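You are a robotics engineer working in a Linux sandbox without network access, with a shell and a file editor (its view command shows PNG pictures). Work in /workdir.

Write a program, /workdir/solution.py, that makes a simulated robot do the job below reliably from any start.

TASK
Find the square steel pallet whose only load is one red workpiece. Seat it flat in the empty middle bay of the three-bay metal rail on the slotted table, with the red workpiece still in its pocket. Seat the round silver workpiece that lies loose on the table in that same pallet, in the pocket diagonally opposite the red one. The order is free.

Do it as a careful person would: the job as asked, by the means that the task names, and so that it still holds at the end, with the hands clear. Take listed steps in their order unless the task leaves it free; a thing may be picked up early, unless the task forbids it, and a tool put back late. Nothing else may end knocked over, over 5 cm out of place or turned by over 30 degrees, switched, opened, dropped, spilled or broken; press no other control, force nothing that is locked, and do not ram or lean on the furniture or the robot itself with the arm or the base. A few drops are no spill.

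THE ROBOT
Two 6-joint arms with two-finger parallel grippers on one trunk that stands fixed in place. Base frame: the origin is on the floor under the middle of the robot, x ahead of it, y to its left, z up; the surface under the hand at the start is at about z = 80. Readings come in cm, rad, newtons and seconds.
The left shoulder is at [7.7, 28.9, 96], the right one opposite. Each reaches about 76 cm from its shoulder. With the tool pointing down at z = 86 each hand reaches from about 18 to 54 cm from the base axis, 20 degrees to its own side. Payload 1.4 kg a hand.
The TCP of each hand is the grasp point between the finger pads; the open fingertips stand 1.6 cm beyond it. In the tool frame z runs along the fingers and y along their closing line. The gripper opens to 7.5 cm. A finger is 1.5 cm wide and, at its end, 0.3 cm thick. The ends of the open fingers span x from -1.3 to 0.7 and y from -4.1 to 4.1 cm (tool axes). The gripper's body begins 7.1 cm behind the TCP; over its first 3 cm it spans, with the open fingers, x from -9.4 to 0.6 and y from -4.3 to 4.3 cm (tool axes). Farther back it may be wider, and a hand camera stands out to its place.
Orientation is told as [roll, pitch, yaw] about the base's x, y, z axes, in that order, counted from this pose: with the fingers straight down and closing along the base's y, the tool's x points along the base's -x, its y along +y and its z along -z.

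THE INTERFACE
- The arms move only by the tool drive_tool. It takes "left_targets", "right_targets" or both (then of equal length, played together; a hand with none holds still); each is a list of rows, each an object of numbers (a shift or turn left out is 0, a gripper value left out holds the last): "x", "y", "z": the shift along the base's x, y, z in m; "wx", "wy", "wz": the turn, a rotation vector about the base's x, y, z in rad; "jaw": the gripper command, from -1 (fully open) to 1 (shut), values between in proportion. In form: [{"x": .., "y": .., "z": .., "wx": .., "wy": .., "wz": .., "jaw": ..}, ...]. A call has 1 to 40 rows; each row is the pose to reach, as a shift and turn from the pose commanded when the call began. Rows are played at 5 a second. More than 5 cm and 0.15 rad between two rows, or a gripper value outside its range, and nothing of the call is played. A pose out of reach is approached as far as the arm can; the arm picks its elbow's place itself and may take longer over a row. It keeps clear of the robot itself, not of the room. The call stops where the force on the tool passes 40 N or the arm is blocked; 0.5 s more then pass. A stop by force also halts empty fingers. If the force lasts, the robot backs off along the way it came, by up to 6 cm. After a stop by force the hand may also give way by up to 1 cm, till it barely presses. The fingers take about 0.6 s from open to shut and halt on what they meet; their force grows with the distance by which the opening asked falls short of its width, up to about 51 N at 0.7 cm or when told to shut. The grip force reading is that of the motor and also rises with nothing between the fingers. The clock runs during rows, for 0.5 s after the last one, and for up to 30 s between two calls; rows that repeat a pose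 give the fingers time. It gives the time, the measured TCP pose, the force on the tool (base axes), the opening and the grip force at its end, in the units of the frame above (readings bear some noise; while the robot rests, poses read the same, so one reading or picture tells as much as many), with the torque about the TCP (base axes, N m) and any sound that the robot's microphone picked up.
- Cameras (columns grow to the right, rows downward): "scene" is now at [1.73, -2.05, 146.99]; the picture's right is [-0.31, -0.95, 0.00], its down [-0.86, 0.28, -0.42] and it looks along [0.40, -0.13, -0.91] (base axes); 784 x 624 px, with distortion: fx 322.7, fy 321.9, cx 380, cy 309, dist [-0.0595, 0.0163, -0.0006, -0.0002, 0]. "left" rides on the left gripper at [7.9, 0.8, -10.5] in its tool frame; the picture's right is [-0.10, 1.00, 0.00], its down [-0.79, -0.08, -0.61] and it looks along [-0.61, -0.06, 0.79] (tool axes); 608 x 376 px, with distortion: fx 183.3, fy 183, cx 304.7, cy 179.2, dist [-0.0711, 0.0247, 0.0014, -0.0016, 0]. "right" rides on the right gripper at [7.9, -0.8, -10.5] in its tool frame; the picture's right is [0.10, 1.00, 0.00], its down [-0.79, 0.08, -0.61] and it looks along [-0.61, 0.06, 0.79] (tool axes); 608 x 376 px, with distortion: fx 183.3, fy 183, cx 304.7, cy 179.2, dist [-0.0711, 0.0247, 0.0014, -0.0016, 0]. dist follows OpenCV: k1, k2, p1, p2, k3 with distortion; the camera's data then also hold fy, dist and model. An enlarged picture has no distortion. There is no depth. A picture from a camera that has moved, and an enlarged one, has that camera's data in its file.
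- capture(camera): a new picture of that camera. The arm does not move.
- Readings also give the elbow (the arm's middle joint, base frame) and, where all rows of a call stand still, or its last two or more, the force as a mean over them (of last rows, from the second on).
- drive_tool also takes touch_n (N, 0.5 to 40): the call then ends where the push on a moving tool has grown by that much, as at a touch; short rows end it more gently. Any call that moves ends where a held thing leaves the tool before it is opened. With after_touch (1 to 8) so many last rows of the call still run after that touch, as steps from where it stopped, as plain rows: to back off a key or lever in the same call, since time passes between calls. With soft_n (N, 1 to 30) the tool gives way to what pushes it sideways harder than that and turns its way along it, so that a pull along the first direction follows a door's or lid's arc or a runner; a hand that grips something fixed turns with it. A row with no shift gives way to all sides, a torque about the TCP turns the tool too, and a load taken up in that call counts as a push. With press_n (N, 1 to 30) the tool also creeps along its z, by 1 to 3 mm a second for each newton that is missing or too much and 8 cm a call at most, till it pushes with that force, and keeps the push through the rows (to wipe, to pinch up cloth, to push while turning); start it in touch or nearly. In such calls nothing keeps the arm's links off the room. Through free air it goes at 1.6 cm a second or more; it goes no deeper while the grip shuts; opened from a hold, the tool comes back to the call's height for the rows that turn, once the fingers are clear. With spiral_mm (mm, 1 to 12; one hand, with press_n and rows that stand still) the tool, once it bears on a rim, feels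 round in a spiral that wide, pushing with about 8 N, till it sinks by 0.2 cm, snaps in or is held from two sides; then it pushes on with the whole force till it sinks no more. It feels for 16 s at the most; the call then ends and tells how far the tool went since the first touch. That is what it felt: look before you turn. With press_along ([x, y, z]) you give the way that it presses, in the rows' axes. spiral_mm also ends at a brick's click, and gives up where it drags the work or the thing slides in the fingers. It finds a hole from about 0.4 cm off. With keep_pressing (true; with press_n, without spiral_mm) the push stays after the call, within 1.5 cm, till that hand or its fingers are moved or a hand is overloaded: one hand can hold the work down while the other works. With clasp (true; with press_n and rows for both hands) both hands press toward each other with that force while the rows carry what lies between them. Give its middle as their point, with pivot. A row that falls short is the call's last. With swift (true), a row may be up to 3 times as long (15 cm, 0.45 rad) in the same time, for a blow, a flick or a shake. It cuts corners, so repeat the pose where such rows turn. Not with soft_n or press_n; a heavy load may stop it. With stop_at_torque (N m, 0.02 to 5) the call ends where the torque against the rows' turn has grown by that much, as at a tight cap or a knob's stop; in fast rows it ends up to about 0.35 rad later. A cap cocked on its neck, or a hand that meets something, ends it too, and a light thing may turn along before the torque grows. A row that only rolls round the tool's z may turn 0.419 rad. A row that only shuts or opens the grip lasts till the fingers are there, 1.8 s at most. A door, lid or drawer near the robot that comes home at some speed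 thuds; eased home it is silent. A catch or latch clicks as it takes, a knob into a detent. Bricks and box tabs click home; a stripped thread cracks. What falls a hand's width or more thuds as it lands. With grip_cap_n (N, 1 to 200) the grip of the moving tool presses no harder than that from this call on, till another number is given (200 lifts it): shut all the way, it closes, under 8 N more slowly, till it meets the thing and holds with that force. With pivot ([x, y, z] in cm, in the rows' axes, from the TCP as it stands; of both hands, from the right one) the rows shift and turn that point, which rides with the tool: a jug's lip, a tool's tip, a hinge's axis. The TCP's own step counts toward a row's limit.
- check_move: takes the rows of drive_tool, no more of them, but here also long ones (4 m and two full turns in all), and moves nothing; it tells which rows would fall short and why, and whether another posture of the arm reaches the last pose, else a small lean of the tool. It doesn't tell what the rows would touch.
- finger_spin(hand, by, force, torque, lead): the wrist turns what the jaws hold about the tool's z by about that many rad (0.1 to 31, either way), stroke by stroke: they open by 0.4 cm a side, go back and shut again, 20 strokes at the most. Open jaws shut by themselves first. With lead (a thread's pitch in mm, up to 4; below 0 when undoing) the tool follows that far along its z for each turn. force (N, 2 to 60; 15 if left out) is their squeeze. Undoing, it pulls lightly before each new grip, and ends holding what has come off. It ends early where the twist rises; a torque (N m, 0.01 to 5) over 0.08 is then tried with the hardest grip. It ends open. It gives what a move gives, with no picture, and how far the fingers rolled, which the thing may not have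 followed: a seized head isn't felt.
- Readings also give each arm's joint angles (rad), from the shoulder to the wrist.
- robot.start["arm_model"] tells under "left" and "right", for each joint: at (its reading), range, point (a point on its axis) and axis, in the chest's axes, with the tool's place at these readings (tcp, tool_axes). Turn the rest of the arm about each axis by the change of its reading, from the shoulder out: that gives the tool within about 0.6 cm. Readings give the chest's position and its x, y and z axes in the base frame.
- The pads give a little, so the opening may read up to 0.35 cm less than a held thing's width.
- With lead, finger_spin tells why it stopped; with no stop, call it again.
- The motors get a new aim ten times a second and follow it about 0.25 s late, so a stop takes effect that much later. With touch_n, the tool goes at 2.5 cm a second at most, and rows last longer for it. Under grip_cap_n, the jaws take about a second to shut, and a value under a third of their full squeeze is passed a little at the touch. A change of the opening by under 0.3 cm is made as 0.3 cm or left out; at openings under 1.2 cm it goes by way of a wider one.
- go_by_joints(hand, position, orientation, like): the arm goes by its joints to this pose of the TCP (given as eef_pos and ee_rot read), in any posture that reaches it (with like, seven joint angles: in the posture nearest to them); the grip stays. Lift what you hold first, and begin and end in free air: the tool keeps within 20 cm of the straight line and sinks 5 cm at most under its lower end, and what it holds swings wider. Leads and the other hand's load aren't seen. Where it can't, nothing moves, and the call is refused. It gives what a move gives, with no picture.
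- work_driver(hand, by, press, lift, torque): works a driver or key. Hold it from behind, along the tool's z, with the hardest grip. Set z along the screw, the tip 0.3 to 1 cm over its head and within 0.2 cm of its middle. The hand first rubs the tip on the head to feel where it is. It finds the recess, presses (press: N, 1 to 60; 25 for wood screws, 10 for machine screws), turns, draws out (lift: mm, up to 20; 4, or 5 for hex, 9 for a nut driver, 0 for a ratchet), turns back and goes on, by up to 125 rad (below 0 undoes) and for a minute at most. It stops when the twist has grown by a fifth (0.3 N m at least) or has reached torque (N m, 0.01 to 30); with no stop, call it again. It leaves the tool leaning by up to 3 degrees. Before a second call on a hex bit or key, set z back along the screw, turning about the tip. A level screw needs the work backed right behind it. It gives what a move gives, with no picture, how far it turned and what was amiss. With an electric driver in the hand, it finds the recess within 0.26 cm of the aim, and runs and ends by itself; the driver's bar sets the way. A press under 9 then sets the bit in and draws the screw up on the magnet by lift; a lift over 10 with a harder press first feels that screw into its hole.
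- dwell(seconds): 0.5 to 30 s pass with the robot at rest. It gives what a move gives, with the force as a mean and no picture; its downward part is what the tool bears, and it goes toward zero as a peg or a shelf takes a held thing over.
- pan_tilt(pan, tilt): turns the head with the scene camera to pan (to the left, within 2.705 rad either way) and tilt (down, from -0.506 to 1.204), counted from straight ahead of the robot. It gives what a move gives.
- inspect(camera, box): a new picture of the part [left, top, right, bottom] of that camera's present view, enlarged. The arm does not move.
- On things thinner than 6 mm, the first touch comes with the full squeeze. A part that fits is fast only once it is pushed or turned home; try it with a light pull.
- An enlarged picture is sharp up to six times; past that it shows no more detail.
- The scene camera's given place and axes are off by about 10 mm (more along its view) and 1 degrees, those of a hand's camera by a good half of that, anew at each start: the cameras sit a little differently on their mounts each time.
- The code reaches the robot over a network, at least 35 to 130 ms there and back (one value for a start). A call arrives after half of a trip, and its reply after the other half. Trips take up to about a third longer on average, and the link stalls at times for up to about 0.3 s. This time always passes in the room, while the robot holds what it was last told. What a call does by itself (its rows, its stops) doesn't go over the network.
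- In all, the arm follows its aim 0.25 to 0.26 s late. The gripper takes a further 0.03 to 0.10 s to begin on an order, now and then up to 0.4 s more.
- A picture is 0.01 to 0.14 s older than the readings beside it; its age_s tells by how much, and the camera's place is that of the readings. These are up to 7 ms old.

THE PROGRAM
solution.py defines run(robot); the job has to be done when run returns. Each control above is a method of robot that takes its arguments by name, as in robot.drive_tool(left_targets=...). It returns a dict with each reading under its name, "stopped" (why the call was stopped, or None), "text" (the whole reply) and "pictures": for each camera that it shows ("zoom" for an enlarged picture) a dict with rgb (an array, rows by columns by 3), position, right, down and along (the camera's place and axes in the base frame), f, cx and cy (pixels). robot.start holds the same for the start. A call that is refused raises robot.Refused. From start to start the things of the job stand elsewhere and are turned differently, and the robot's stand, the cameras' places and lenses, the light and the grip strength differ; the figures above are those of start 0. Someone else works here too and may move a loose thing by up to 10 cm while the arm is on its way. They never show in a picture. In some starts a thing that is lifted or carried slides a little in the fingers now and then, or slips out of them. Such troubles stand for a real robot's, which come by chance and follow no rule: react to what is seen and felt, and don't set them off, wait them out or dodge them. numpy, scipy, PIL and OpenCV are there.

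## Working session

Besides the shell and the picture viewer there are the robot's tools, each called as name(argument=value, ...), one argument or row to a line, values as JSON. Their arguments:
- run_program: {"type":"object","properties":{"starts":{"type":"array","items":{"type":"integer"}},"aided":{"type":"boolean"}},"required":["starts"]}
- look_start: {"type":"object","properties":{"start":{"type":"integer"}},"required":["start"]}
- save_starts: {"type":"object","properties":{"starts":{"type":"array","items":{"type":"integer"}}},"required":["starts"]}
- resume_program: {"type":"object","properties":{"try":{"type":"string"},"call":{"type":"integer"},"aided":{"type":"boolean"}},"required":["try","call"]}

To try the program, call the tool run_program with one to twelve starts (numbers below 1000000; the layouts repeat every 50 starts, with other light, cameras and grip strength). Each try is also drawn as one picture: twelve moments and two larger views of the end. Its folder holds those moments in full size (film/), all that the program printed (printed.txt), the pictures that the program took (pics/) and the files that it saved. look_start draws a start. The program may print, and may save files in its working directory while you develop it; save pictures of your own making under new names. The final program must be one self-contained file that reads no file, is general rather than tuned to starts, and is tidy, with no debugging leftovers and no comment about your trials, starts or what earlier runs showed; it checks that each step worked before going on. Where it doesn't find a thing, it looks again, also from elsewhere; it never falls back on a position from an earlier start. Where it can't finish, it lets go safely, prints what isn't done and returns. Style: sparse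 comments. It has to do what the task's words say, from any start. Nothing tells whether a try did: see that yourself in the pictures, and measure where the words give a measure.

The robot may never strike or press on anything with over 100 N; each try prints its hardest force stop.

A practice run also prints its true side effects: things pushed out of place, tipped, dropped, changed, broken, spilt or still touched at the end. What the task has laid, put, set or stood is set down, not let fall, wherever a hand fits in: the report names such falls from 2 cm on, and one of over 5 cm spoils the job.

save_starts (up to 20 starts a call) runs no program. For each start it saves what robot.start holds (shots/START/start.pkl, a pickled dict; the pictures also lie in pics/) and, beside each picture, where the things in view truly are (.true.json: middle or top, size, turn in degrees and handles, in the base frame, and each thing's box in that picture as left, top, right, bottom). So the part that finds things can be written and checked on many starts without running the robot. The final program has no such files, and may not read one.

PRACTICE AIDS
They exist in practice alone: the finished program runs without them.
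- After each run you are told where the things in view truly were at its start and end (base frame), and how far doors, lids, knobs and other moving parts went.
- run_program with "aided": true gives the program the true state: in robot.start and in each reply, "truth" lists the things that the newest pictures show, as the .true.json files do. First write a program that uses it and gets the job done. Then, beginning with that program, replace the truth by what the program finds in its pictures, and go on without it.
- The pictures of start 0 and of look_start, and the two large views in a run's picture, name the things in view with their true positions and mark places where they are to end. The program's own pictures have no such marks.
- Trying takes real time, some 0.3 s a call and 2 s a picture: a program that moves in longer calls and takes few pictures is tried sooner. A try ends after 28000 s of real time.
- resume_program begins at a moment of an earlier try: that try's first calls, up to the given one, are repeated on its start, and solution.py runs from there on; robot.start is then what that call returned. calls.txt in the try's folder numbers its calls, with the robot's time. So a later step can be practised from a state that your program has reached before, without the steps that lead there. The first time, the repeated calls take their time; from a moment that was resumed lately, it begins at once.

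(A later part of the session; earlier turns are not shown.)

```bash
cd /workdir; cat > tab.py <<'E'
import json,glob,pickle,sys
for s in range(50):
    try: d=pickle.load(open(f'shots/{s}/start.pkl','rb'))
    except: continue
    T={}
    for c in ['scene','left','right']:
        for t in json.load(open(f'shots/{s}/pics/000_{c}.true.json'))['things']:
            T.setdefault(t['name'],t)
    o=f'{s}: '
    for n,t in sorted(T.items()):
        nn=n.replace('steel pallet','P').replace(' workpiece','').replace('pocket of pallet three','pk').replace('middle rail bay','bay').replace('front ','f').replace('back ','b')
        p=t.get('centre',t.get('top'))
        o+=f"{nn} {p} {t.get('yaw')} | " if 'size' in t else f'{t} | '
    print(o)
E
python3 tab.py
```

```text
0: fleft pk [52.3, -6.3, 80.6] -90.0 | bay [55.0, 3.4, 80.3] -90.0 | red [57.7, -11.7, 81.8] -90.0 | silver [28.9, -5.9, 81.2] -20.0 | P three [55.0, -9.0, 81.0] -90.0 | P two [55.0, 15.8, 81.0] -90.0 | 
1: fleft pk [58.1, -3.8, 80.6] 179.0 | bay [55.0, 8.4, 80.3] -90.0 | red [52.5, -9.0, 81.8] 179.0 | silver [42.5, 4.6, 81.2] -32.0 | P three [55.3, -6.4, 81.0] 179.0 | P two [55.0, 20.8, 81.0] -90.0 | 
2: fleft pk [52.3, -1.3, 80.6] -90.0 | bay [55.0, 8.4, 80.3] -90.0 | {'name': 'near arm right jaw', 'centre': [45.0, -51.9, 81.8], 'moves': 'slides', 'axis': [0.0, 1.0, 0.0], 'now': -0.0, 'shut_open': [-0.4, 1.7], 'box': [593, 321, 605, 345]} | red [57.7, -6.7, 81.8] -90.0 | silver [40.6, -4.9, 81.2] -38.0 | P three [55.0, -4.0, 81.0] -90.0 | P two [55.0, 20.8, 81.0] -90.0 | 
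3: fleft pk [57.3, 3.7, 80.6] -90.0 | bay [60.0, 13.4, 80.3] -90.0 | red [62.7, -1.7, 81.8] -90.0 | silver [42.9, 0.3, 81.2] -123.0 | P three [60.0, 1.0, 81.0] -90.0 | P two [60.0, 25.8, 81.0] -90.0 | 
4: fleft pk [62.3, -1.3, 80.6] -90.0 | bay [65.0, 8.4, 80.3] -90.0 | red [67.7, -6.7, 81.8] -90.0 | silver [41.7, -4.5, 81.2] 30.0 | P three [65.0, -4.0, 81.0] -90.0 | 
5: fleft pk [52.3, -1.3, 80.6] -90.0 | bay [55.0, 8.4, 80.3] -90.0 | red [57.7, -6.7, 81.8] -90.0 | silver [41.9, -9.4, 81.2] -116.0 | P three [55.0, -4.0, 81.0] -90.0 | P two [55.0, 20.8, 81.0] -90.0 | 
6: fleft pk [52.3, -6.3, 80.6] -90.0 | bay [55.0, 3.4, 80.3] -90.0 | red [57.7, -11.7, 81.8] -90.0 | silver [38.5, 9.9, 81.2] 138.0 | P three [55.0, -9.0, 81.0] -90.0 | P two [55.0, 15.8, 81.0] -90.0 | 
7: fleft pk [57.3, -1.3, 80.6] -90.0 | bay [60.0, 8.4, 80.3] -90.0 | red [62.7, -6.7, 81.8] -90.0 | silver [31.0, 13.1, 81.2] 4.0 | P three [60.0, -4.0, 81.0] -90.0 | P two [60.0, 20.8, 81.0] -90.0 | 
8: fleft pk [52.3, 3.7, 80.6] -90.0 | bay [55.0, 13.4, 80.3] -90.0 | red [57.7, -1.7, 81.8] -90.0 | silver [34.2, -0.5, 81.2] 122.0 | P three [55.0, 1.0, 81.0] -90.0 | P two [55.0, 25.8, 81.0] -90.0 | 
9: fleft pk [52.3, -6.3, 80.6] -90.0 | bay [55.0, 3.4, 80.3] -90.0 | {'name': 'near arm forearm', 'centre': [55.8, -58.7, 95.0], 'handles': [[55.9, -58.7, 94.6]], 'moves': 'turns', 'axis': [0.0, -1.0, 0.0], 'pivot': [61.3, -58.7, 100.5], 'now': 48.0, 'shut_open': [-30.0, 60.0], 'box': [591, 164, 634, 266]} | {'name': 'near arm left jaw', 'centre': [45.0, -60.5, 81.8], 'moves': 'slides', 'axis': [0.0, -1.0, 0.0], 'now': -0.0, 'shut_open': [-0.4, 1.7], 'box': [614, 303, 622, 310]} | {'name': 'near arm right jaw', 'centre': [45.0, -56.9, 81.8], 'moves': 'slides', 'axis': [0.0, 1.0, 0.0], 'now': -0.0, 'shut_open': [-0.4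, 1.7], 'box': [600, 284, 613, 312]} | {'name': 'near arm turret', 'centre': [62.6, -58.4, 87.1], 'moves': 'turns', 'axis': [0.0, 0.0, 1.0], 'pivot': [61.3, -58.7, 82.4], 'now': 0.0, 'shut_open': [-110.0, 12.0], 'box': [554, 201, 619, 252]} | {'name': 'near arm upper link', 'centre': [61.5, -59.7, 95.7], 'moves': 'turns', 'axis': [0.0, -1.0, 0.0], 'pivot': [61.3, -58.7, 89.0], 'now': 0.0, 'shut_open': [-12.0, 40.0], 'box': [572, 156, 677, 232]} | {'name': 'near arm wrist', 'centre': [48.7, -58.7, 86.6], 'moves': 'turns', 'axis': [0.0, -1.0, 0.0], 'pivot': [50.2, -58.7, 88.2], 'now': 2.0, 'shut_open': [-60.0, 70.0], 'box': [601, 258, 626, 290]} | {'name': 'red air valve', 'centre': [41.5, -61.9, 75.1], 'handles': [[41.1, -61.9, 75.1]], 'moves': 'turns', 'axis': [-1.0, 0.0, 0.0], 'pivot': [43.3, -61.9, 75.1], 'now': 0.0, 'shut_open': [0.0, 90.0], 'box': [609, 319, 627, 342]} | red [57.7, -11.7, 81.8] -90.0 | silver [26.5, 5.4, 81.2] 155.0 | P three [55.0, -9.0, 81.0] -90.0 | P two [55.0, 15.8, 81.0] -90.0 | 
10: fleft pk [52.3, -6.3, 80.6] -90.0 | bay [55.0, 3.4, 80.3] -90.0 | red [57.7, -11.7, 81.8] -90.0 | silver [38.7, -6.0, 81.2] 51.0 | P three [55.0, -9.0, 81.0] -90.0 | P two [55.0, 15.8, 81.0] -90.0 | 
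11: fleft pk [52.3, -1.3, 80.6] -90.0 | bay [55.0, 8.4, 80.3] -90.0 | {'name': 'near arm forearm', 'centre': [55.8, -53.7, 95.0], 'handles': [[55.9, -53.7, 94.6]], 'moves': 'turns', 'axis': [0.0, -1.0, 0.0], 'pivot': [61.3, -53.7, 100.5], 'now': 48.0, 'shut_open': [-30.0, 60.0], 'box': [655, 236, 719, 331]} | {'name': 'near arm left jaw', 'centre': [45.0, -55.5, 81.8], 'moves': 'slides', 'axis': [0.0, -1.0, 0.0], 'now': -0.0, 'shut_open': [-0.4, 1.7], 'box': [665, 355, 681, 378]} | {'name': 'near arm right jaw', 'centre': [45.0, -51.9, 81.8], 'moves': 'slides', 'axis': [0.0, 1.0, 0.0], 'now': -0.0, 'shut_open': [-0.4, 1.7], 'box': [650, 348, 667, 376]} | {'name': 'near arm turret', 'centre': [62.6, -53.4, 87.1], 'moves': 'turns', 'axis': [0.0, 0.0, 1.0], 'pivot': [61.3, -53.7, 82.4], 'now': 0.0, 'shut_open': [-110.0, 12.0], 'box': [625, 261, 693, 314]} | {'name': 'near arm upper link', 'centre': [61.5, -54.7, 95.7], 'moves': 'turns', 'axis': [0.0, -1.0, 0.0], 'pivot': [61.3, -53.7, 89.0], 'now': 0.0, 'shut_open': [-12.0, 40.0], 'box': [646, 226, 765, 303]} | {'name': 'near arm wrist', 'centre': [48.7, -53.7, 86.6], 'moves': 'turns', 'axis': [0.0, -1.0, 0.0], 'pivot': [50.2, -53.7, 88.2], 'now': 2.0, 'shut_open': [-60.0, 70.0], 'box': [656, 326, 678, 355]} | {'name': 'red air valve', 'centre': [41.5, -56.9, 75.1], 'handles': [[41.1, -56.9, 75.1]], 'moves': 'turns', 'axis': [-1.0, 0.0, 0.0], 'pivot': [43.3, -56.9, 75.1], 'now': 0.0, 'shut_open': [0.0, 90.0], 'box': [656, 387, 679, 408]} | red [57.7, -6.7, 81.8] -90.0 | silver [35.1, 14.5, 81.2] -121.0 | P three [55.0, -4.0, 81.0] -90.0 | P two [55.0, 20.8, 81.0] -90.0 | 
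12: fleft pk [52.3, -1.3, 80.6] -90.0 | bay [55.0, 8.4, 80.3] -90.0 | {'name': 'near arm right jaw', 'centre': [45.0, -51.9, 81.8], 'moves': 'slides', 'axis': [0.0, 1.0, 0.0], 'now': -0.0, 'shut_open': [-0.4, 1.7], 'box': [585, 193, 599, 223]} | red [57.7, -6.7, 81.8] -90.0 | silver [35.1, 5.1, 81.2] 129.0 | P three [55.0, -4.0, 81.0] -90.0 | P two [55.0, 20.8, 81.0] -90.0 | 
13: fleft pk [52.3, -6.3, 80.6] -90.0 | bay [55.0, 3.4, 80.3] -90.0 | red [57.7, -11.7, 81.8] -90.0 | silver [33.9, 6.9, 81.2] -86.0 | P three [55.0, -9.0, 81.0] -90.0 | P two [55.0, 15.8, 81.0] -90.0 | 
14: fleft pk [52.3, 3.7, 80.6] -90.0 | bay [55.0, 13.4, 80.3] -90.0 | red [57.7, -1.7, 81.8] -90.0 | silver [41.9, -1.5, 81.2] 20.0 | P three [55.0, 1.0, 81.0] -90.0 | P two [55.0, 25.8, 81.0] -90.0 | 
15: fleft pk [52.3, 3.7, 80.6] -90.0 | bay [55.0, 13.4, 80.3] -90.0 | red [57.7, -1.7, 81.8] -90.0 | silver [34.7, 1.6, 81.2] -33.0 | P three [55.0, 1.0, 81.0] -90.0 | P two [55.0, 25.8, 81.0] -90.0 | 
16: fleft pk [57.6, -5.7, 80.6] -177.0 | bay [55.0, 3.4, 80.3] -90.0 | red [52.5, -11.4, 81.8] -177.0 | silver [30.9, -3.1, 81.2] 175.0 | P three [55.0, -8.5, 81.0] -177.0 | P two [55.0, 15.8, 81.0] -90.0 | 
17: fleft pk [57.3, -1.3, 80.6] -90.0 | bay [60.0, 8.4, 80.3] -90.0 | red [62.7, -6.7, 81.8] -90.0 | silver [39.0, 14.6, 81.2] 112.0 | P three [60.0, -4.0, 81.0] -90.0 | P two [60.0, 20.8, 81.0] -90.0 | 
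18: fleft pk [57.3, 3.7, 80.6] -90.0 | bay [60.0, 13.4, 80.3] -90.0 | red [62.7, -1.7, 81.8] -90.0 | silver [36.4, 15.8, 81.2] -11.0 | P three [60.0, 1.0, 81.0] -90.0 | P two [60.0, 25.8, 81.0] -90.0 | 
19: fleft pk [62.3, -1.3, 80.6] -90.0 | bay [65.0, 8.4, 80.3] -90.0 | {'name': 'near arm forearm', 'centre': [65.8, -53.7, 95.0], 'handles': [[65.9, -53.7, 94.6]], 'moves': 'turns', 'axis': [0.0, -1.0, 0.0], 'pivot': [71.3, -53.7, 100.5], 'now': 48.0, 'shut_open': [-30.0, 60.0], 'box': [651, 137, 723, 235]} | {'name': 'near arm left jaw', 'centre': [55.0, -55.5, 81.8], 'moves': 'slides', 'axis': [0.0, -1.0, 0.0], 'now': -0.0, 'shut_open': [-0.4, 1.7], 'box': [655, 251, 674, 276]} | {'name': 'near arm right jaw', 'centre': [55.0, -51.9, 81.8], 'moves': 'slides', 'axis': [0.0, 1.0, 0.0], 'now': -0.0, 'shut_open': [-0.4, 1.7], 'box': [642, 248, 659, 274]} | {'name': 'near arm wrist', 'centre': [58.8, -53.7, 86.6], 'moves': 'turns', 'axis': [0.0, -1.0, 0.0], 'pivot': [60.3, -53.7, 88.2], 'now': 2.0, 'shut_open': [-60.0, 70.0], 'box': [649, 226, 683, 256]} | {'name': 'red air valve', 'centre': [51.5, -56.8, 75.1], 'handles': [[51.1, -56.8, 75.1]], 'moves': 'turns', 'axis': [-1.0, 0.0, 0.0], 'pivot': [53.3, -56.8, 75.1], 'now': 0.0, 'shut_open': [0.0, 90.0], 'box': [645, 285, 665, 305]} | silver [37.7, 6.7, 81.2] -91.0 | P three [65.0, -4.0, 81.0] -90.0 | P two [65.0, 20.8, 81.0] -90.0 | 
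20: fleft pk [57.9, 4.2, 80.6] -180.0 | bay [55.0, 13.4, 80.3] -90.0 | {'name': 'near arm right jaw', 'centre': [45.0, -46.9, 81.8], 'moves': 'slides', 'axis': [0.0, 1.0, 0.0], 'now': -0.0, 'shut_open': [-0.4, 1.7], 'box': [646, 371, 664, 400]} | {'name': 'near arm wrist', 'centre': [48.7, -48.7, 86.6], 'moves': 'turns', 'axis': [0.0, -1.0, 0.0], 'pivot': [50.2, -48.7, 88.2], 'now': 2.0, 'shut_open': [-60.0, 70.0], 'box': [653, 357, 684, 380]} | red [52.7, -1.2, 81.8] -180.0 | silver [42.4, 8.9, 81.2] -125.0 | P three [55.2, 1.5, 81.0] -180.0 | P two [55.0, 25.8, 81.0] -90.0 | 
21: fleft pk [52.3, -1.3, 80.6] -90.0 | bay [55.0, 8.4, 80.3] -90.0 | {'name': 'near arm forearm', 'centre': [55.8, -53.7, 95.0], 'handles': [[55.9, -53.7, 94.6]], 'moves': 'turns', 'axis': [0.0, -1.0, 0.0], 'pivot': [61.3, -53.7, 100.5], 'now': 48.0, 'shut_open': [-30.0, 60.0], 'box': [524, 212, 558, 294]} | {'name': 'near arm left jaw', 'centre': [45.0, -55.5, 81.8], 'moves': 'slides', 'axis': [0.0, -1.0, 0.0], 'now': -0.0, 'shut_open': [-0.4, 1.7], 'box': [547, 318, 556, 330]} | {'name': 'near arm right jaw', 'centre': [45.0, -51.9, 81.8], 'moves': 'slides', 'axis': [0.0, 1.0, 0.0], 'now': -0.0, 'shut_open': [-0.4, 1.7], 'box': [535, 309, 546, 332]} | {'name': 'near arm turret', 'centre': [62.6, -53.3, 87.1], 'moves': 'turns', 'axis': [0.0, 0.0, 1.0], 'pivot': [61.3, -53.7, 82.4], 'now': 0.0, 'shut_open': [-110.0, 12.0], 'box': [493, 243, 546, 285]} | {'name': 'near arm upper link', 'centre': [61.5, -54.7, 95.7], 'moves': 'turns', 'axis': [0.0, -1.0, 0.0], 'pivot': [61.3, -53.7, 89.0], 'now': 0.0, 'shut_open': [-12.0, 40.0], 'box': [507, 206, 589, 268]} | {'name': 'near arm wrist', 'centre': [48.8, -53.7, 86.6], 'moves': 'turns', 'axis': [0.0, -1.0, 0.0], 'pivot': [50.3, -53.7, 88.2], 'now': 2.0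, 'shut_open': [-60.0, 70.0], 'box': [534, 287, 553, 314]} | {'name': 'red air valve', 'centre': [41.5, -56.8, 75.1], 'handles': [[41.1, -56.8, 75.1]], 'moves': 'turns', 'axis': [-1.0, 0.0, 0.0], 'pivot': [43.3, -56.8, 75.1], 'now': 0.0, 'shut_open': [0.0, 90.0], 'box': [545, 337, 563, 356]} | red [57.7, -6.7, 81.8] -90.0 | silver [37.4, 15.8, 81.2] 177.0 | P three [55.0, -4.0, 81.0] -90.0 | P two [55.0, 20.8, 81.0] -90.0 | 
22: fleft pk [57.3, -1.3, 80.6] -90.0 | bay [60.0, 8.4, 80.3] -90.0 | red [62.7, -6.7, 81.8] -90.0 | silver [47.5, -3.3, 81.2] 153.0 | P three [60.0, -4.0, 81.0] -90.0 | P two [60.0, 20.8, 81.0] -90.0 | 
23: fleft pk [52.3, -6.3, 80.6] -90.0 | bay [55.0, 3.4, 80.3] -90.0 | red [57.7, -11.7, 81.8] -90.0 | silver [37.6, 4.5, 81.2] -53.0 | P three [55.0, -9.0, 81.0] -90.0 | P two [55.0, 15.8, 81.0] -90.0 | 
24: fleft pk [52.3, -6.3, 80.6] -90.0 | bay [55.0, 3.4, 80.3] -90.0 | red [57.7, -11.7, 81.8] -90.0 | silver [42.7, -0.9, 81.2] 111.0 | P three [55.0, -9.0, 81.0] -90.0 | P two [55.0, 15.8, 81.0] -90.0 | 
25: fleft pk [52.3, 3.7, 80.6] -90.0 | bay [55.0, 13.4, 80.3] -90.0 | red [57.7, -1.7, 81.8] -90.0 | silver [27.1, 13.3, 81.2] -86.0 | P three [55.0, 1.0, 81.0] -90.0 | P two [55.0, 25.8, 81.0] -90.0 | 
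26: fleft pk [62.3, -1.3, 80.6] -90.0 | bay [65.0, 8.4, 80.3] -90.0 | red [67.7, -6.7, 81.8] -90.0 | silver [37.1, -0.3, 81.2] 38.0 | P three [65.0, -4.0, 81.0] -90.0 | 
27: fleft pk [52.3, -1.3, 80.6] -90.0 | bay [55.0, 8.4, 80.3] -90.0 | red [57.7, -6.7, 81.8] -90.0 | silver [31.2, 4.6, 81.2] -14.0 | P three [55.0, -4.0, 81.0] -90.0 | P two [55.0, 20.8, 81.0] -90.0 | 
28: fleft pk [52.3, -1.3, 80.6] -90.0 | bay [55.0, 8.4, 80.3] -90.0 | red [57.7, -6.7, 81.8] -90.0 | silver [35.4, -5.3, 81.2] 20.0 | P three [55.0, -4.0, 81.0] -90.0 | P two [55.0, 20.8, 81.0] -90.0 | 
29: fleft pk [57.3, -1.3, 80.6] -90.0 | bay [60.0, 8.4, 80.3] -90.0 | {'name': 'near arm forearm', 'centre': [60.8, -53.7, 95.0], 'handles': [[60.9, -53.7, 94.6]], 'moves': 'turns', 'axis': [0.0, -1.0, 0.0], 'pivot': [66.3, -53.7, 100.5], 'now': 48.0, 'shut_open': [-30.0, 60.0], 'box': [630, 299, 675, 389]} | {'name': 'near arm left jaw', 'centre': [50.0, -55.5, 81.8], 'moves': 'slides', 'axis': [0.0, -1.0, 0.0], 'now': -0.0, 'shut_open': [-0.4, 1.7], 'box': [648, 406, 662, 434]} | {'name': 'near arm right jaw', 'centre': [50.0, -51.9, 81.8], 'moves': 'slides', 'axis': [0.0, 1.0, 0.0], 'now': -0.0, 'shut_open': [-0.4, 1.7], 'box': [633, 405, 648, 432]} | {'name': 'near arm turret', 'centre': [67.6, -53.3, 87.1], 'moves': 'turns', 'axis': [0.0, 0.0, 1.0], 'pivot': [66.3, -53.7, 82.4], 'now': 0.0, 'shut_open': [-110.0, 12.0], 'box': [599, 324, 661, 373]} | {'name': 'near arm upper link', 'centre': [66.5, -54.7, 95.7], 'moves': 'turns', 'axis': [0.0, -1.0, 0.0], 'pivot': [66.3, -53.7, 89.0], 'now': 0.0, 'shut_open': [-12.0, 40.0], 'box': [616, 292, 721, 361]} | {'name': 'near arm wrist', 'centre': [53.8, -53.7, 86.6], 'moves': 'turns', 'axis': [0.0, -1.0, 0.0], 'pivot': [55.3, -53.7, 88.2], 'now': 2.0, 'shut_open':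 [-60.0, 70.0], 'box': [635, 383, 663, 412]} | {'name': 'red air valve', 'centre': [46.5, -56.8, 75.1], 'handles': [[46.1, -56.8, 75.1]], 'moves': 'turns', 'axis': [-1.0, 0.0, 0.0], 'pivot': [48.3, -56.8, 75.1], 'now': 0.0, 'shut_open': [0.0, 90.0], 'box': [642, 443, 666, 466]} | red [62.7, -6.7, 81.8] -90.0 | silver [48.4, 11.8, 81.2] 108.0 | P three [60.0, -4.0, 81.0] -90.0 | P two [60.0, 20.8, 81.0] -90.0 | 
30: fleft pk [57.6, -3.0, 80.6] 180.0 | bay [55.0, 8.4, 80.3] -90.0 | {'name': 'near arm right jaw', 'centre': [45.0, -51.9, 81.8], 'moves': 'slides', 'axis': [0.0, 1.0, 0.0], 'now': -0.0, 'shut_open': [-0.4, 1.7], 'box': [640, 317, 656, 343]} | red [52.2, -8.4, 81.8] 180.0 | silver [34.4, -8.6, 81.2] -53.0 | P three [54.9, -5.7, 81.0] 180.0 | P two [55.0, 20.8, 81.0] -90.0 | 
31: fleft pk [52.3, -1.3, 80.6] -90.0 | bay [55.0, 8.4, 80.3] -90.0 | red [57.7, -6.7, 81.8] -90.0 | silver [41.6, 5.0, 81.2] -6.0 | P three [55.0, -4.0, 81.0] -90.0 | P two [55.0, 20.8, 81.0] -90.0 | 
32: fleft pk [52.3, 3.7, 80.6] -90.0 | bay [55.0, 13.4, 80.3] -90.0 | {'name': 'near arm forearm', 'centre': [55.8, -48.7, 95.0], 'handles': [[55.9, -48.7, 94.6]], 'moves': 'turns', 'axis': [0.0, -1.0, 0.0], 'pivot': [61.3, -48.7, 100.5], 'now': 48.0, 'shut_open': [-30.0, 60.0], 'box': [625, 238, 678, 342]} | {'name': 'near arm left jaw', 'centre': [45.0, -50.5, 81.8], 'moves': 'slides', 'axis': [0.0, -1.0, 0.0], 'now': -0.0, 'shut_open': [-0.4, 1.7], 'box': [642, 361, 658, 392]} | {'name': 'near arm right jaw', 'centre': [45.0, -46.9, 81.8], 'moves': 'slides', 'axis': [0.0, 1.0, 0.0], 'now': -0.0, 'shut_open': [-0.4, 1.7], 'box': [626, 360, 641, 391]} | {'name': 'near arm turret', 'centre': [62.6, -48.4, 87.1], 'moves': 'turns', 'axis': [0.0, 0.0, 1.0], 'pivot': [61.3, -48.7, 82.4], 'now': 0.0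, 'shut_open': [-110.0, 12.0], 'box': [592, 268, 660, 324]} | {'name': 'near arm upper link', 'centre': [61.5, -49.7, 95.7], 'moves': 'turns', 'axis': [0.0, -1.0, 0.0], 'pivot': [61.3, -48.7, 89.0], 'now': 0.0, 'shut_open': [-12.0, 40.0], 'box': [611, 230, 730, 309]} | {'name': 'near arm wrist', 'centre': [48.7, -48.7, 86.6], 'moves': 'turns', 'axis': [0.0, -1.0, 0.0], 'pivot': [50.2, -48.7, 88.2], 'now': 2.0, 'shut_open': [-60.0, 70.0], 'box': [629, 335, 661, 367]} | {'name': 'red air valve', 'centre': [41.5, -51.9, 75.1], 'handles': [[41.1, -51.9, 75.1]], 'moves': 'turns', 'axis': [-1.0, 0.0, 0.0], 'pivot': [43.3, -51.9, 75.1], 'now': 0.0, 'shut_open': [0.0, 90.0], 'box': [635, 402, 661, 427]} | red [57.7, -1.7, 81.8] -90.0 | silver [35.6, 6.4, 81.2] -126.0 | P three [55.0, 1.0, 81.0] -90.0 | P two [55.0, 25.8, 81.0] -90.0 | 
33: fleft pk [52.3, -1.3, 80.6] -90.0 | bay [55.0, 8.4, 80.3] -90.0 | {'name': 'near arm right jaw', 'centre': [45.0, -51.9, 81.8], 'moves': 'slides', 'axis': [0.0, 1.0, 0.0], 'now': -0.0, 'shut_open': [-0.4, 1.7], 'box': [547, 205, 559, 231]} | {'name': 'near arm wrist', 'centre': [48.7, -53.7, 86.6], 'moves': 'turns', 'axis': [0.0, -1.0, 0.0], 'pivot': [50.2, -53.7, 88.2], 'now': 2.0, 'shut_open': [-60.0, 70.0], 'box': [548, 188, 572, 211]} | red [57.7, -6.7, 81.8] -90.0 | silver [28.7, -6.2, 81.2] -46.0 | P three [55.0, -4.0, 81.0] -90.0 | P two [55.0, 20.8, 81.0] -90.0 | 
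34: fleft pk [52.3, -1.3, 80.6] -90.0 | bay [55.0, 8.4, 80.3] -90.0 | red [57.7, -6.7, 81.8] -90.0 | silver [27.6, 8.8, 81.2] 129.0 | P three [55.0, -4.0, 81.0] -90.0 | P two [55.0, 20.8, 81.0] -90.0 | 
35: fleft pk [52.3, -1.3, 80.6] -90.0 | bay [55.0, 8.4, 80.3] -90.0 | red [57.7, -6.7, 81.8] -90.0 | silver [42.4, 2.8, 81.2] 122.0 | P three [55.0, -4.0, 81.0] -90.0 | P two [55.0, 20.8, 81.0] -90.0 | 
36: fleft pk [52.3, -6.3, 80.6] -90.0 | bay [55.0, 3.4, 80.3] -90.0 | red [57.7, -11.7, 81.8] -90.0 | silver [40.9, 0.9, 81.2] 96.0 | P three [55.0, -9.0, 81.0] -90.0 | P two [55.0, 15.8, 81.0] -90.0 | 
37: fleft pk [52.3, 3.7, 80.6] -90.0 | bay [55.0, 13.4, 80.3] -90.0 | red [57.7, -1.7, 81.8] -90.0 | silver [40.2, 12.7, 81.2] -74.0 | P three [55.0, 1.0, 81.0] -90.0 | P two [55.0, 25.8, 81.0] -90.0 | 
38: fleft pk [57.3, -6.3, 80.6] -90.0 | bay [60.0, 3.4, 80.3] -90.0 | red [62.7, -11.7, 81.8] -90.0 | silver [32.3, -1.8, 81.2] -110.0 | P three [60.0, -9.0, 81.0] -90.0 | P two [60.0, 15.8, 81.0] -90.0 | 
39: fleft pk [52.3, 3.7, 80.6] -90.0 | bay [55.0, 13.4, 80.3] -90.0 | red [57.7, -1.7, 81.8] -90.0 | silver [44.6, 6.6, 81.2] -172.0 | P three [55.0, 1.0, 81.0] -90.0 | P two [55.0, 25.8, 81.0] -90.0 | 
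```

```bash
cd /workdir; python3 -c "
from PIL import Image
import json
ims=[]
for s in [0,1,3,4,16,20,30,29]:
    im=Image.open(f'shots/{s}/pics/000_scene.png')
    T={t['name']:t for t in json.load(open(f'shots/{s}/pics/000_scene.true.json'))['things']}
    b=T['steel pallet three']['box']
    cx,cy=(b[0]+b[2])//2-30,(b[1]+b[3])//2
    ims.append(im.crop((cx-100,cy-60,cx+100,cy+60)).resize((800,480),Image.LANCZOS))
W=Image.new('RGB',(1600,1920))
for i,im in enumerate(ims): W.paste(im,((i%2)*800,(i//2)*480))
W.save('pics/m1.png')
"
```

```text
(no output)
```

View /workdir/pics/m1.png

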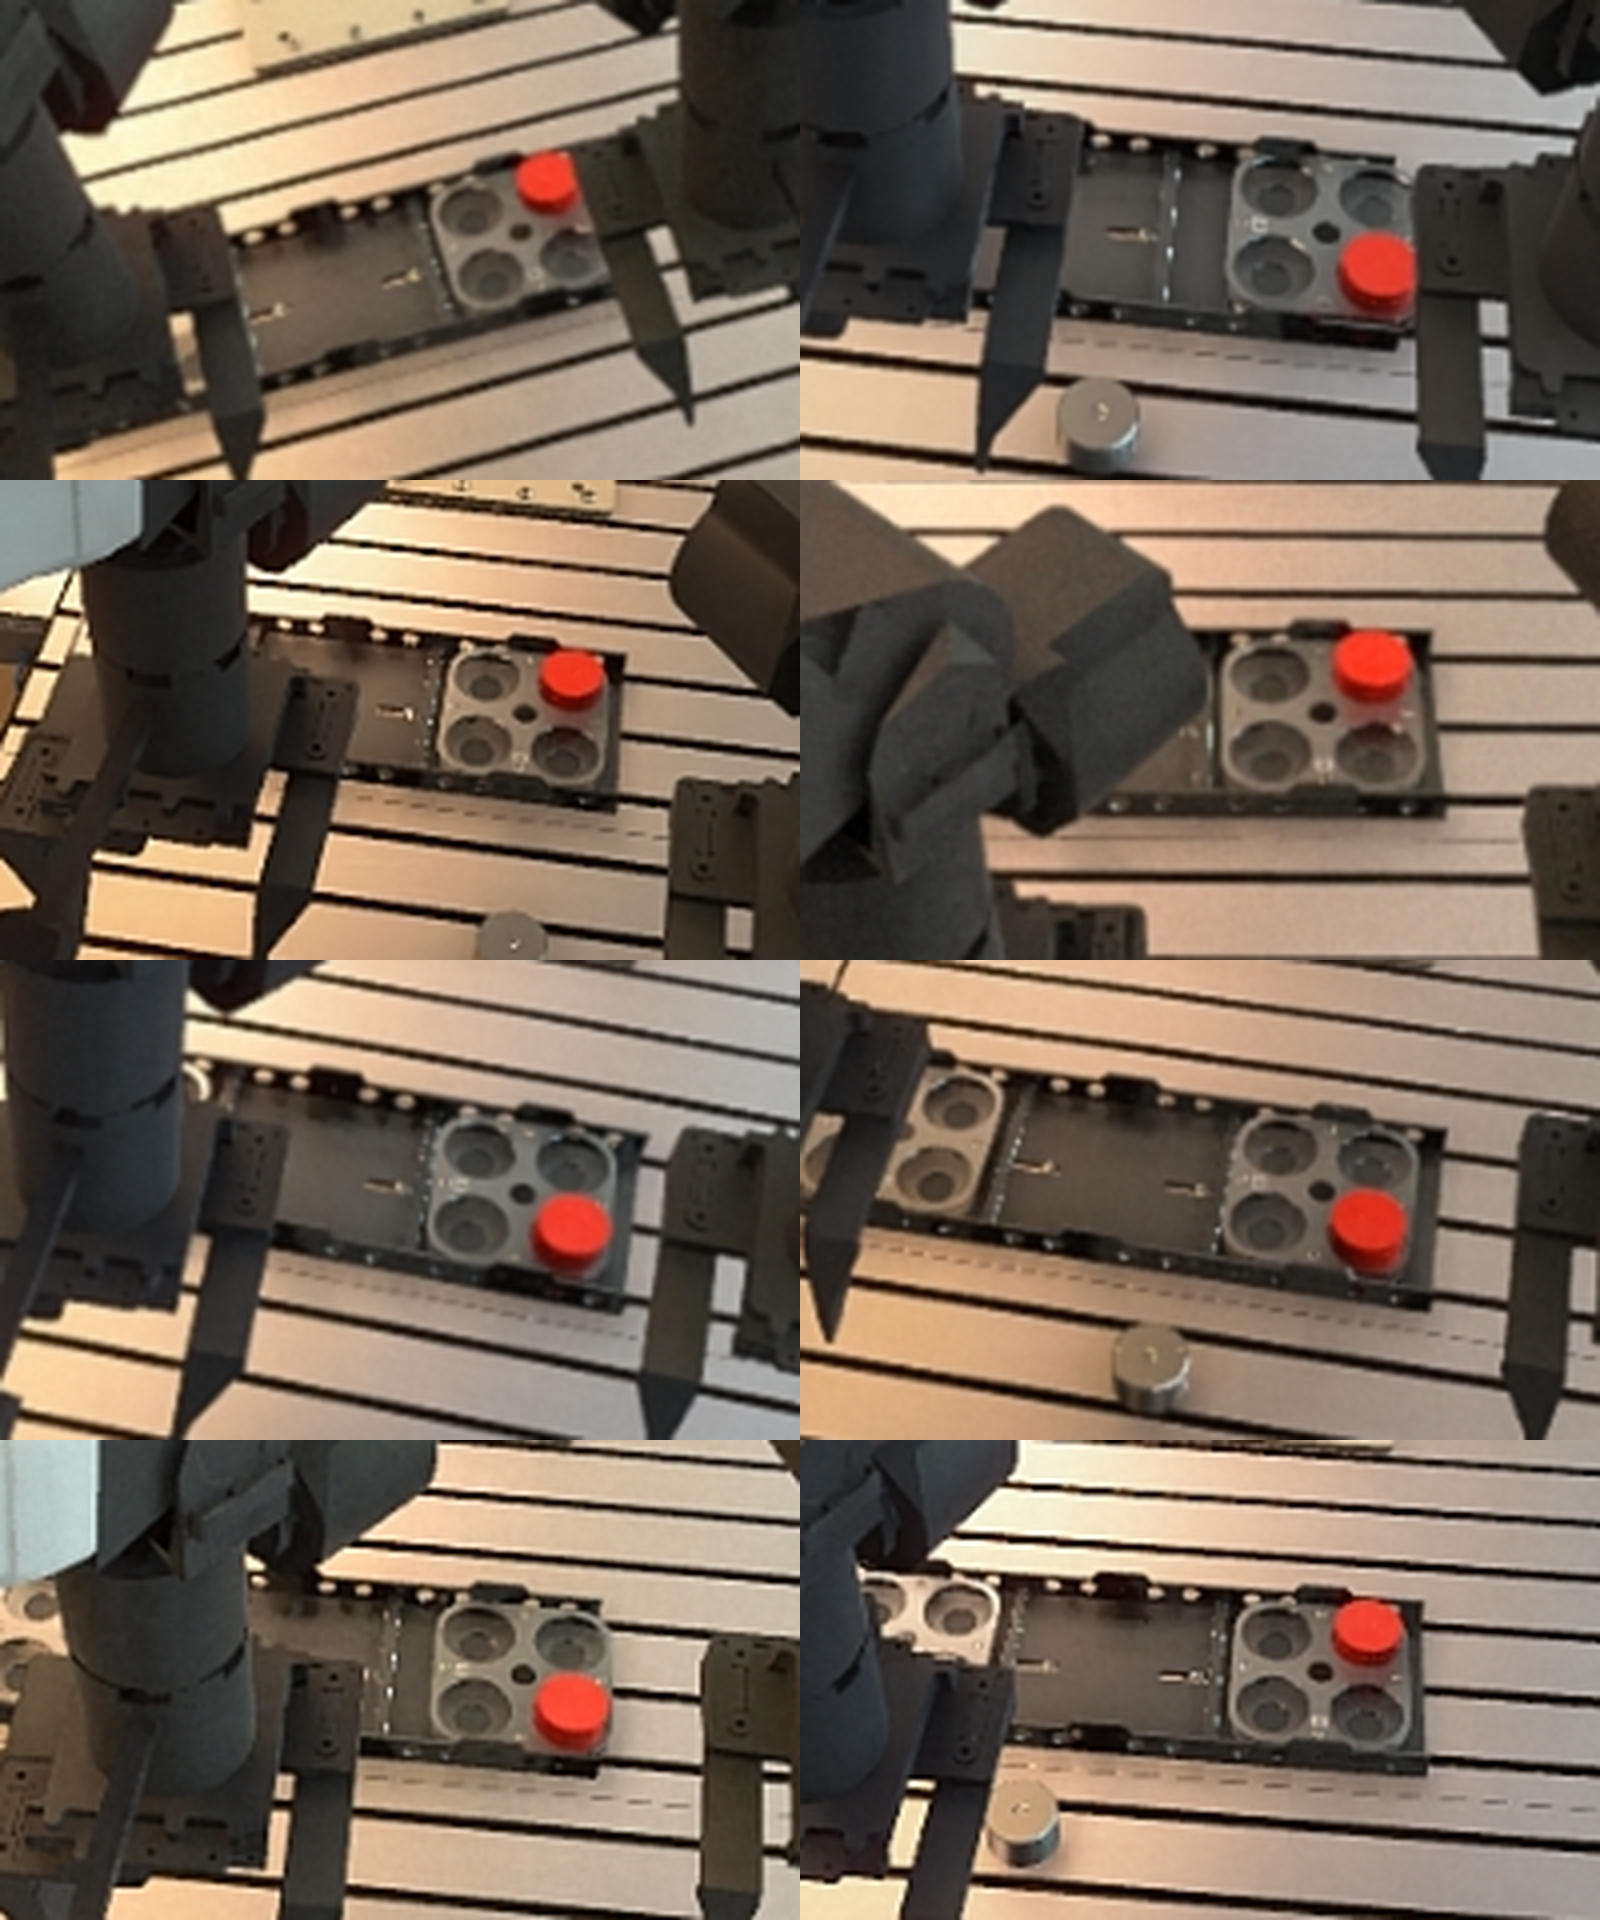

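```bash
cd /workdir; cat > solution.py <<'E'
import numpy as np, pickle
from scipy.spatial.transform import Rotation as Rot
R0=np.diag([-1.,1,-1])
def rows(d,w,n,jaw=None):
    out=[]
    for i in range(1,n+1):
        s=i/n
        r=dict(x=d[0]*s/100,y=d[1]*s/100,z=d[2]*s/100,wx=w[0]*s,wy=w[1]*s,wz=w[2]*s)
        if jaw is not None: r['jaw']=jaw
        out.append(r)
    return out
def proj(p,P):
    d=np.array(P)-p['position']
    return np.array([p['cx']+p['f']*(d@p['right'])/(d@p['along']),p['cy']+p['f']*(d@p['down'])/(d@p['along'])])
def run(robot):
    s=robot.start
    T={t['name']:t for t in s['truth']} if isinstance(s['truth'],list) else s['truth']
    print(s['truth'])
    r=robot.drive_tool(left_targets=rows([-5,20,3],[0,0,0],8),right_targets=rows([-5,-18,3],[0,0,0],8))
    print(r['text']); print(r.keys())
    r=robot.pan_tilt(pan=0.0,tilt=0.9)
    print(r['text'])
    r=robot.capture(camera='scene')
    p=r['pictures']['scene']
    for P in ([55,-9,81],[55,3.4,81],[55,15.8,81],[28.9,-5.9,81]):
        u,v=proj(p,P)
        z=robot.inspect(camera='scene',box=[int(u-45),int(v-36),int(u+45),int(v+36)])
        print(z['text'],{k:(v if k!='rgb' else v.shape) for k,v in z['pictures']['zoom'].items()})
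    u,v=proj(p,[55,3.4,81])
    z=robot.inspect(camera='scene',box=[int(u-100),int(v-60),int(u+100),int(v+60)])
    print(z['text'],{k:(v if k!='rgb' else v.shape) for k,v in z['pictures']['zoom'].items()})
    r=robot.drive_tool(right_targets=rows([22,20,-12],[0,-0.3,0],12))
    print(r['text'])
    r=robot.capture(camera='right')
    p=r['pictures']['right']
    u,v=proj(p,[55,-9,81])
    z=robot.inspect(camera='right',box=[int(u-80),int(v-60),int(u+80),int(v+60)])
    print(z['text'],{k:(v if k!='rgb' else v.shape) for k,v in z['pictures']['zoom'].items()})
    r=robot.drive_tool(right_targets=rows([9,5,-3],[0,-0.2,0],8))
    print(r['text'])
    r=robot.capture(camera='right')
    p=r['pictures']['right']
    u,v=proj(p,[55,-9,81])
    z=robot.inspect(camera='right',box=[int(u-100),int(v-70),int(u+100),int(v+70)])
    r=robot.check_move(right_targets=rows([20,0,0],[0,0,0],4))
    print(r)
E
```

```text
(no output)
```

run_program(
  starts=[0],
  aided=true,
)

```text
start 0: the program ran to its end; ended at 10 s after 15 calls; force stops 0; side effects: none; picture: runs/004_start0/film.png
truly, at the start (base frame, cm): steel pallet three middle [55.0, -9.0, 81.0], turned -90.0 degrees; middle rail bay top [55.0, 3.4, 80.3], turned -90.0 degrees; silver workpiece middle [28.9, -5.9, 81.2], turned -20.0 degrees; front left pocket of pallet three top [52.3, -6.3, 80.6], turned -90.0 degrees; steel pallet two middle [55.0, 15.8, 81.0], turned -90.0 degrees; red workpiece middle [57.7, -11.7, 81.8], turned -90.0 degrees
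truly, at the end (base frame, cm): steel pallet three middle [55.0, -9.0, 81.0], turned -90.0 degrees; middle rail bay top [55.0, 3.4, 80.3], turned -90.0 degrees; silver workpiece middle [28.9, -5.9, 81.2], turned -20.0 degrees; front left pocket of pallet three top [52.3, -6.3, 80.6], turned -90.0 degrees; red workpiece middle [57.7, -11.7, 81.8], turned -90.0 degrees; steel pallet two middle [55.0, 15.8, 81.0], turned -90.0 degrees; black workpiece middle [82.2, -43.1, 84.3], turned -90.0 degrees
truly, parts that move: near arm right jaw slides from -4 (shut) to 17 (open) mm: -0 at the start, -0 to -0 on the way, -0 at the end; near arm wrist turns from -60 (shut) to 70 (open) degrees: 2 at the start, 2 to 2 on the way, 2 at the end; near arm left jaw slides from -4 (shut) to 17 (open) mm: -0 at the start, -0 to -0 on the way, -0 at the end; near arm forearm turns from -30 (shut) to 60 (open) degrees: 48 at the start, 48 to 48 on the way, 48 at the end; red air valve turns from 0 (shut) to 90 (open) degrees: 0 at the start, 0 to 0 on the way, 0 at the end
5.99]
chest axes: [[1.0, 0.0, 0.0], [0.0, 1.0, 0.0], [0.0, 0.0, 1.0]]
head pan, tilt: [-0.002, 0.899]
3.04 times; it has an f, cx and cy of its own {'position': array([ 35.32, -14.66,  98.55]), 'right': array([-0.1057,  0.9942, -0.0164]), 'down': array([0.5754, 0.0746, 0.8145]), 'along': array([ 0.8111,  0.0767, -0.58  ]), 'f': 557.0, 'cx': 219.2, 'cy': 247.1, 'age_s': 0.079, 'rgb': (378, 608, 3)}
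time_s: 9.7
left_eef_pos: [26.51, 31.6, 102.61]
left_ee_rot: [-0.002, -0.003, 0.0]
left_wrist_force: [1.4, -1.0, 1.5]
left_moment: [0.04, -0.04, 0.02]
left_gripper_width: 7.5
left_gripper_force: 0.0
left_joint angles: [-0.066, -0.073, 0.0, 1.712, 1.501, 1.569, -0.066]
left_elbow: [5.99, 29.98, 122.32]
right_eef_pos: [55.09, -9.04, 87.95]
right_ee_rot: [0.01, -0.492, 0.0]
right_wrist_force: [-9.1, -5.8, -1.6]
right_moment: [0.02, 0.01, 0.01]
right_gripper_width: 7.5
right_gripper_force: 0.0
right_joint angles: [0.431, 0.82, 0.0, 1.098, 0.766, 1.761, 0.384]
right_elbow: [25.4, -21.11, 114.01]
right joints allow a turn about the tool's z of: [1.571, -2.443]
chest position: [0.0, 0.0, 95.99]
chest axes: [[1.0, 0.0, 0.0], [0.0, 1.0, 0.0], [0.0, 0.0, 1.0]]
head pan, tilt: [-0.002, 0.899]
{'stopped': None, 'text': "right hand would fall short: row 2, 3, 4 (row 2: the arm can't take that pose from this posture; short by 4.6 cm and 0.0 rad; no clear posture reaches the last pose from here)", 'right hand would fall short': "row 2, 3, 4 (row 2: the arm can't take that pose from this posture; short by 4.6 cm and 0.0 rad; no clear posture reaches the last pose from here)", 'truth': [{'name': 'steel pallet three', 'centre': [55.0, -9.0, 81.0], 'size': [10.4, 10.4, 1.4], 'yaw': -90.0, 'tilt': 0, 'foot_top_z': [80.3, 81.7]}, {'name': 'middle rail bay', 'top': [55.0, 3.4, 80.3], 'size': [11.4, 11.2], 'yaw': -90.0}, {'name': 'silver workpiece', 'centre': [28.9, -5.9, 81.2], 'size': [4.0, 4.0, 2.5], 'yaw': -20.0, 'tilt': 0, 'foot_top_z': [80.0, 82.5]}, {'name': 'front left pocket of pallet three', 'top': [52.3, -6.3, 80.6], 'size': [4.3, 4.3], 'yaw': -90.0}, {'name': 'red workpiece', 'centre': [57.7, -11.7, 81.8], 'size': [4.0, 4.0, 2.5], 'yaw': -90.0, 'tilt': 0, 'foot_top_z': [80.6, 83.1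]}, {'name': 'steel pallet two', 'centre': [55.0, 15.8, 81.0], 'size': [10.4, 10.4, 1.4], 'yaw': -90.0, 'tilt': 0, 'foot_top_z': [80.3, 81.7]}, {'name': 'black workpiece', 'centre': [82.2, -43.1, 84.3], 'size': [4.0, 4.0, 2.2], 'yaw': -90.0, 'tilt': 0, 'foot_top_z': [83.2, 85.4]}], 'pictures': {}}
```

```bash
cd /workdir; ls runs/004_start0 runs/004_start0/*/; cat runs/004_start0/calls.txt | cut -c1-200; grep -v "^left_\|^chest\|^head" runs/004_start0/printed.txt | cut -c1-400 | head -70
```

```text
runs/004_start0:
calls.txt
film
film.png
pics
printed.txt
solution.py

runs/004_start0/film/:
00_0s.png
01_0s.png
02_4s.png
03_4s.png
04_4s.png
05_4s.png
06_10s.png
07_10s.png
08_10s.png
09_10s.png
10_10s.png
11_10s.png

runs/004_start0/pics/:
000_left.json
000_left.png
000_right.json
000_right.png
000_scene.json
000_scene.png
003_scene.json
003_scene.png
004_zoom.json
004_zoom.png
005_zoom.json
005_zoom.png
006_zoom.json
006_zoom.png
007_zoom.json
007_zoom.png
008_zoom.json
008_zoom.png
010_right.json
010_right.png
011_zoom.json
011_zoom.png
014_right.json
014_right.png
015_zoom.json
015_zoom.png
1 2.2 s drive_tool
2 3.5 s pan_tilt
3 3.6 s capture
4 3.7 s inspect
5 3.9 s inspect
6 4.0 s inspect
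7 4.1 s inspect
8 4.2 s inspect
9 7.2 s drive_tool
10 7.3 s capture
11 7.5 s inspect
12 9.7 s drive_tool
13 9.8 s capture
14 9.9 s inspect
15 10.0 s check_move
[{'name': 'steel pallet three', 'centre': [55.0, -9.0, 81.0], 'size': [10.4, 10.4, 1.4], 'yaw': -90.0, 'tilt': 0, 'foot_top_z': [80.3, 81.7]}, {'name': 'middle rail bay', 'top': [55.0, 3.4, 80.3], 'size': [11.4, 11.2], 'yaw': -90.0}, {'name': 'silver workpiece', 'centre': [28.9, -5.9, 81.2], 'size': [4.0, 4.0, 2.5], 'yaw': -20.0, 'tilt': 0, 'foot_top_z': [80.0, 82.5]}, {'name': 'front left pocket 
time_s: 2.2
right_eef_pos: [24.5, -33.76, 102.46]
right_ee_rot: [-0.002, 0.009, 0.002]
right_wrist_force: [0.2, 1.7, -2.3]
right_moment: [-0.05, -0.04, -0.06]
right_gripper_width: 7.5
right_gripper_force: 0.0
right_joint angles: [-0.161, -0.131, 0.0, 1.773, 1.508, 1.573, -0.162]
right_elbow: [4.61, -29.81, 122.21]
left joints allow a turn about the tool's z of: [1.745, -1.745]
right joints allow a turn about the tool's z of: [1.571, -1.222]
dict_keys(['stopped', 'text', 'time_s', 'left_eef_pos', 'left_ee_rot', 'left_wrist_force', 'left_moment', 'left_gripper_width', 'left_gripper_force', 'left_joint angles', 'left_elbow', 'right_eef_pos', 'right_ee_rot', 'right_wrist_force', 'right_moment', 'right_gripper_width', 'right_gripper_force', 'right_joint angles', 'right_elbow', "left joints allow a turn about the tool's z of", "right joint
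time_s: 3.5
right_eef_pos: [24.51, -33.77, 102.46]
right_ee_rot: [-0.002, 0.007, 0.002]
right_wrist_force: [0.8, 0.6, 0.1]
right_moment: [-0.06, 0.02, -0.03]
right_gripper_width: 7.5
right_gripper_force: 0.0
right_joint angles: [-0.161, -0.131, 0.0, 1.773, 1.508, 1.574, -0.162]
right_elbow: [4.61, -29.81, 122.21]
8.67 times; it has an f, cx and cy of its own {'position': array([ 3.8900e+00, -2.0000e-02,  1.4882e+02]), 'right': array([-0.0019, -1.    ,  0.    ]), 'down': array([-0.7829,  0.0015, -0.6221]), 'along': array([ 0.6221, -0.0012, -0.7829]), 'f': 2796.3, 'cx': 104.4, 'cy': 244.7, 'age_s': 0.07, 'rgb': (630, 784, 3)}
8.68 times; it has an f, cx and cy of its own {'position': array([ 3.8900e+00, -2.0000e-02,  1.4882e+02]), 'right': array([-0.0019, -1.    ,  0.    ]), 'down': array([-0.7829,  0.0015, -0.6221]), 'along': array([ 0.6221, -0.0012, -0.7829]), 'f': 2801.8, 'cx': 514.2, 'cy': 244.9, 'age_s': 0.067, 'rgb': (630, 784, 3)}
8.64 times; it has an f, cx and cy of its own {'position': array([ 3.8900e+00, -2.0000e-02,  1.4882e+02]), 'right': array([-0.0019, -1.    ,  0.    ]), 'down': array([-0.7829,  0.0015, -0.6221]), 'along': array([ 0.6221, -0.0012, -0.7829]), 'f': 2788.2, 'cx': 922.3, 'cy': 244.8, 'age_s': 0.078, 'rgb': (630, 784, 3)}
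8.50 times; it has an f, cx and cy of its own {'position': array([ 3.8900e+00, -2.0000e-02,  1.4882e+02]), 'right': array([-0.0019, -1.    ,  0.    ]), 'down': array([-0.7829,  0.0015, -0.6221]), 'along': array([ 0.6221, -0.0012, -0.7829]), 'f': 2742.4, 'cx': 159.0, 'cy': -598.5, 'age_s': 0.098, 'rgb': (630, 784, 3)}
3.89 times; it has an f, cx and cy of its own {'position': array([ 3.8900e+00, -2.0000e-02,  1.4882e+02]), 'right': array([-0.0019, -1.    ,  0.    ]), 'down': array([-0.7829,  0.0015, -0.6221]), 'along': array([ 0.6221, -0.0012, -0.7829]), 'f': 1254.2, 'cx': 447.3, 'cy': 283.0, 'age_s': 0.096, 'rgb': (630, 784, 3)}
time_s: 7.2
right_eef_pos: [46.01, -13.75, 90.75]
right_ee_rot: [0.012, -0.293, 0.009]
right_wrist_force: [-7.6, -4.1, -1.9]
right_moment: [0.02, 0.03, 0.05]
right_gripper_width: 7.5
right_gripper_force: 0.1
right_joint angles: [0.387, 0.539, 0.0, 1.414, 0.909, 1.667, 0.363]
right_elbow: [20.39, -24.1, 118.69]
right joints allow a turn about the tool's z of: [1.745, -2.443]
3.04 times; it has an f, cx and cy of its own {'position': array([ 35.32, -14.66,  98.55]), 'right': array([-0.1057,  0.9942, -0.0164]), 'down': array([0.5754, 0.0746, 0.8145]), 'along': array([ 0.8111,  0.0767, -0.58  ]), 'f': 557.0, 'cx': 219.2, 'cy': 247.1, 'age_s': 0.079, 'rgb': (378, 608, 3)}
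time_s: 9.7
right_eef_pos: [55.09, -9.04, 87.95]
right_ee_rot: [0.01, -0.492, 0.0]
right_wrist_force: [-9.1, -5.8, -1.6]
right_moment: [0.02, 0.01, 0.01]
right_gripper_width: 7.5
right_gripper_force: 0.0
right_joint angles: [0.431, 0.82, 0.0, 1.098, 0.766, 1.761, 0.384]
right_elbow: [25.4, -21.11, 114.01]
right joints allow a turn about the tool's z of: [1.571, -2.443]
{'stopped': None, 'text': "right hand would fall short: row 2, 3, 4 (row 2: the arm can't take that pose from this posture; short by 4.6 cm and 0.0 rad; no clear posture reaches the last pose from here)", 'right hand would fall short': "row 2, 3, 4 (row 2: the arm can't take that pose from this posture; short by 4.6 cm and 0.0 rad; no clear posture reaches the last pose from here)", 'truth': [{'na
```

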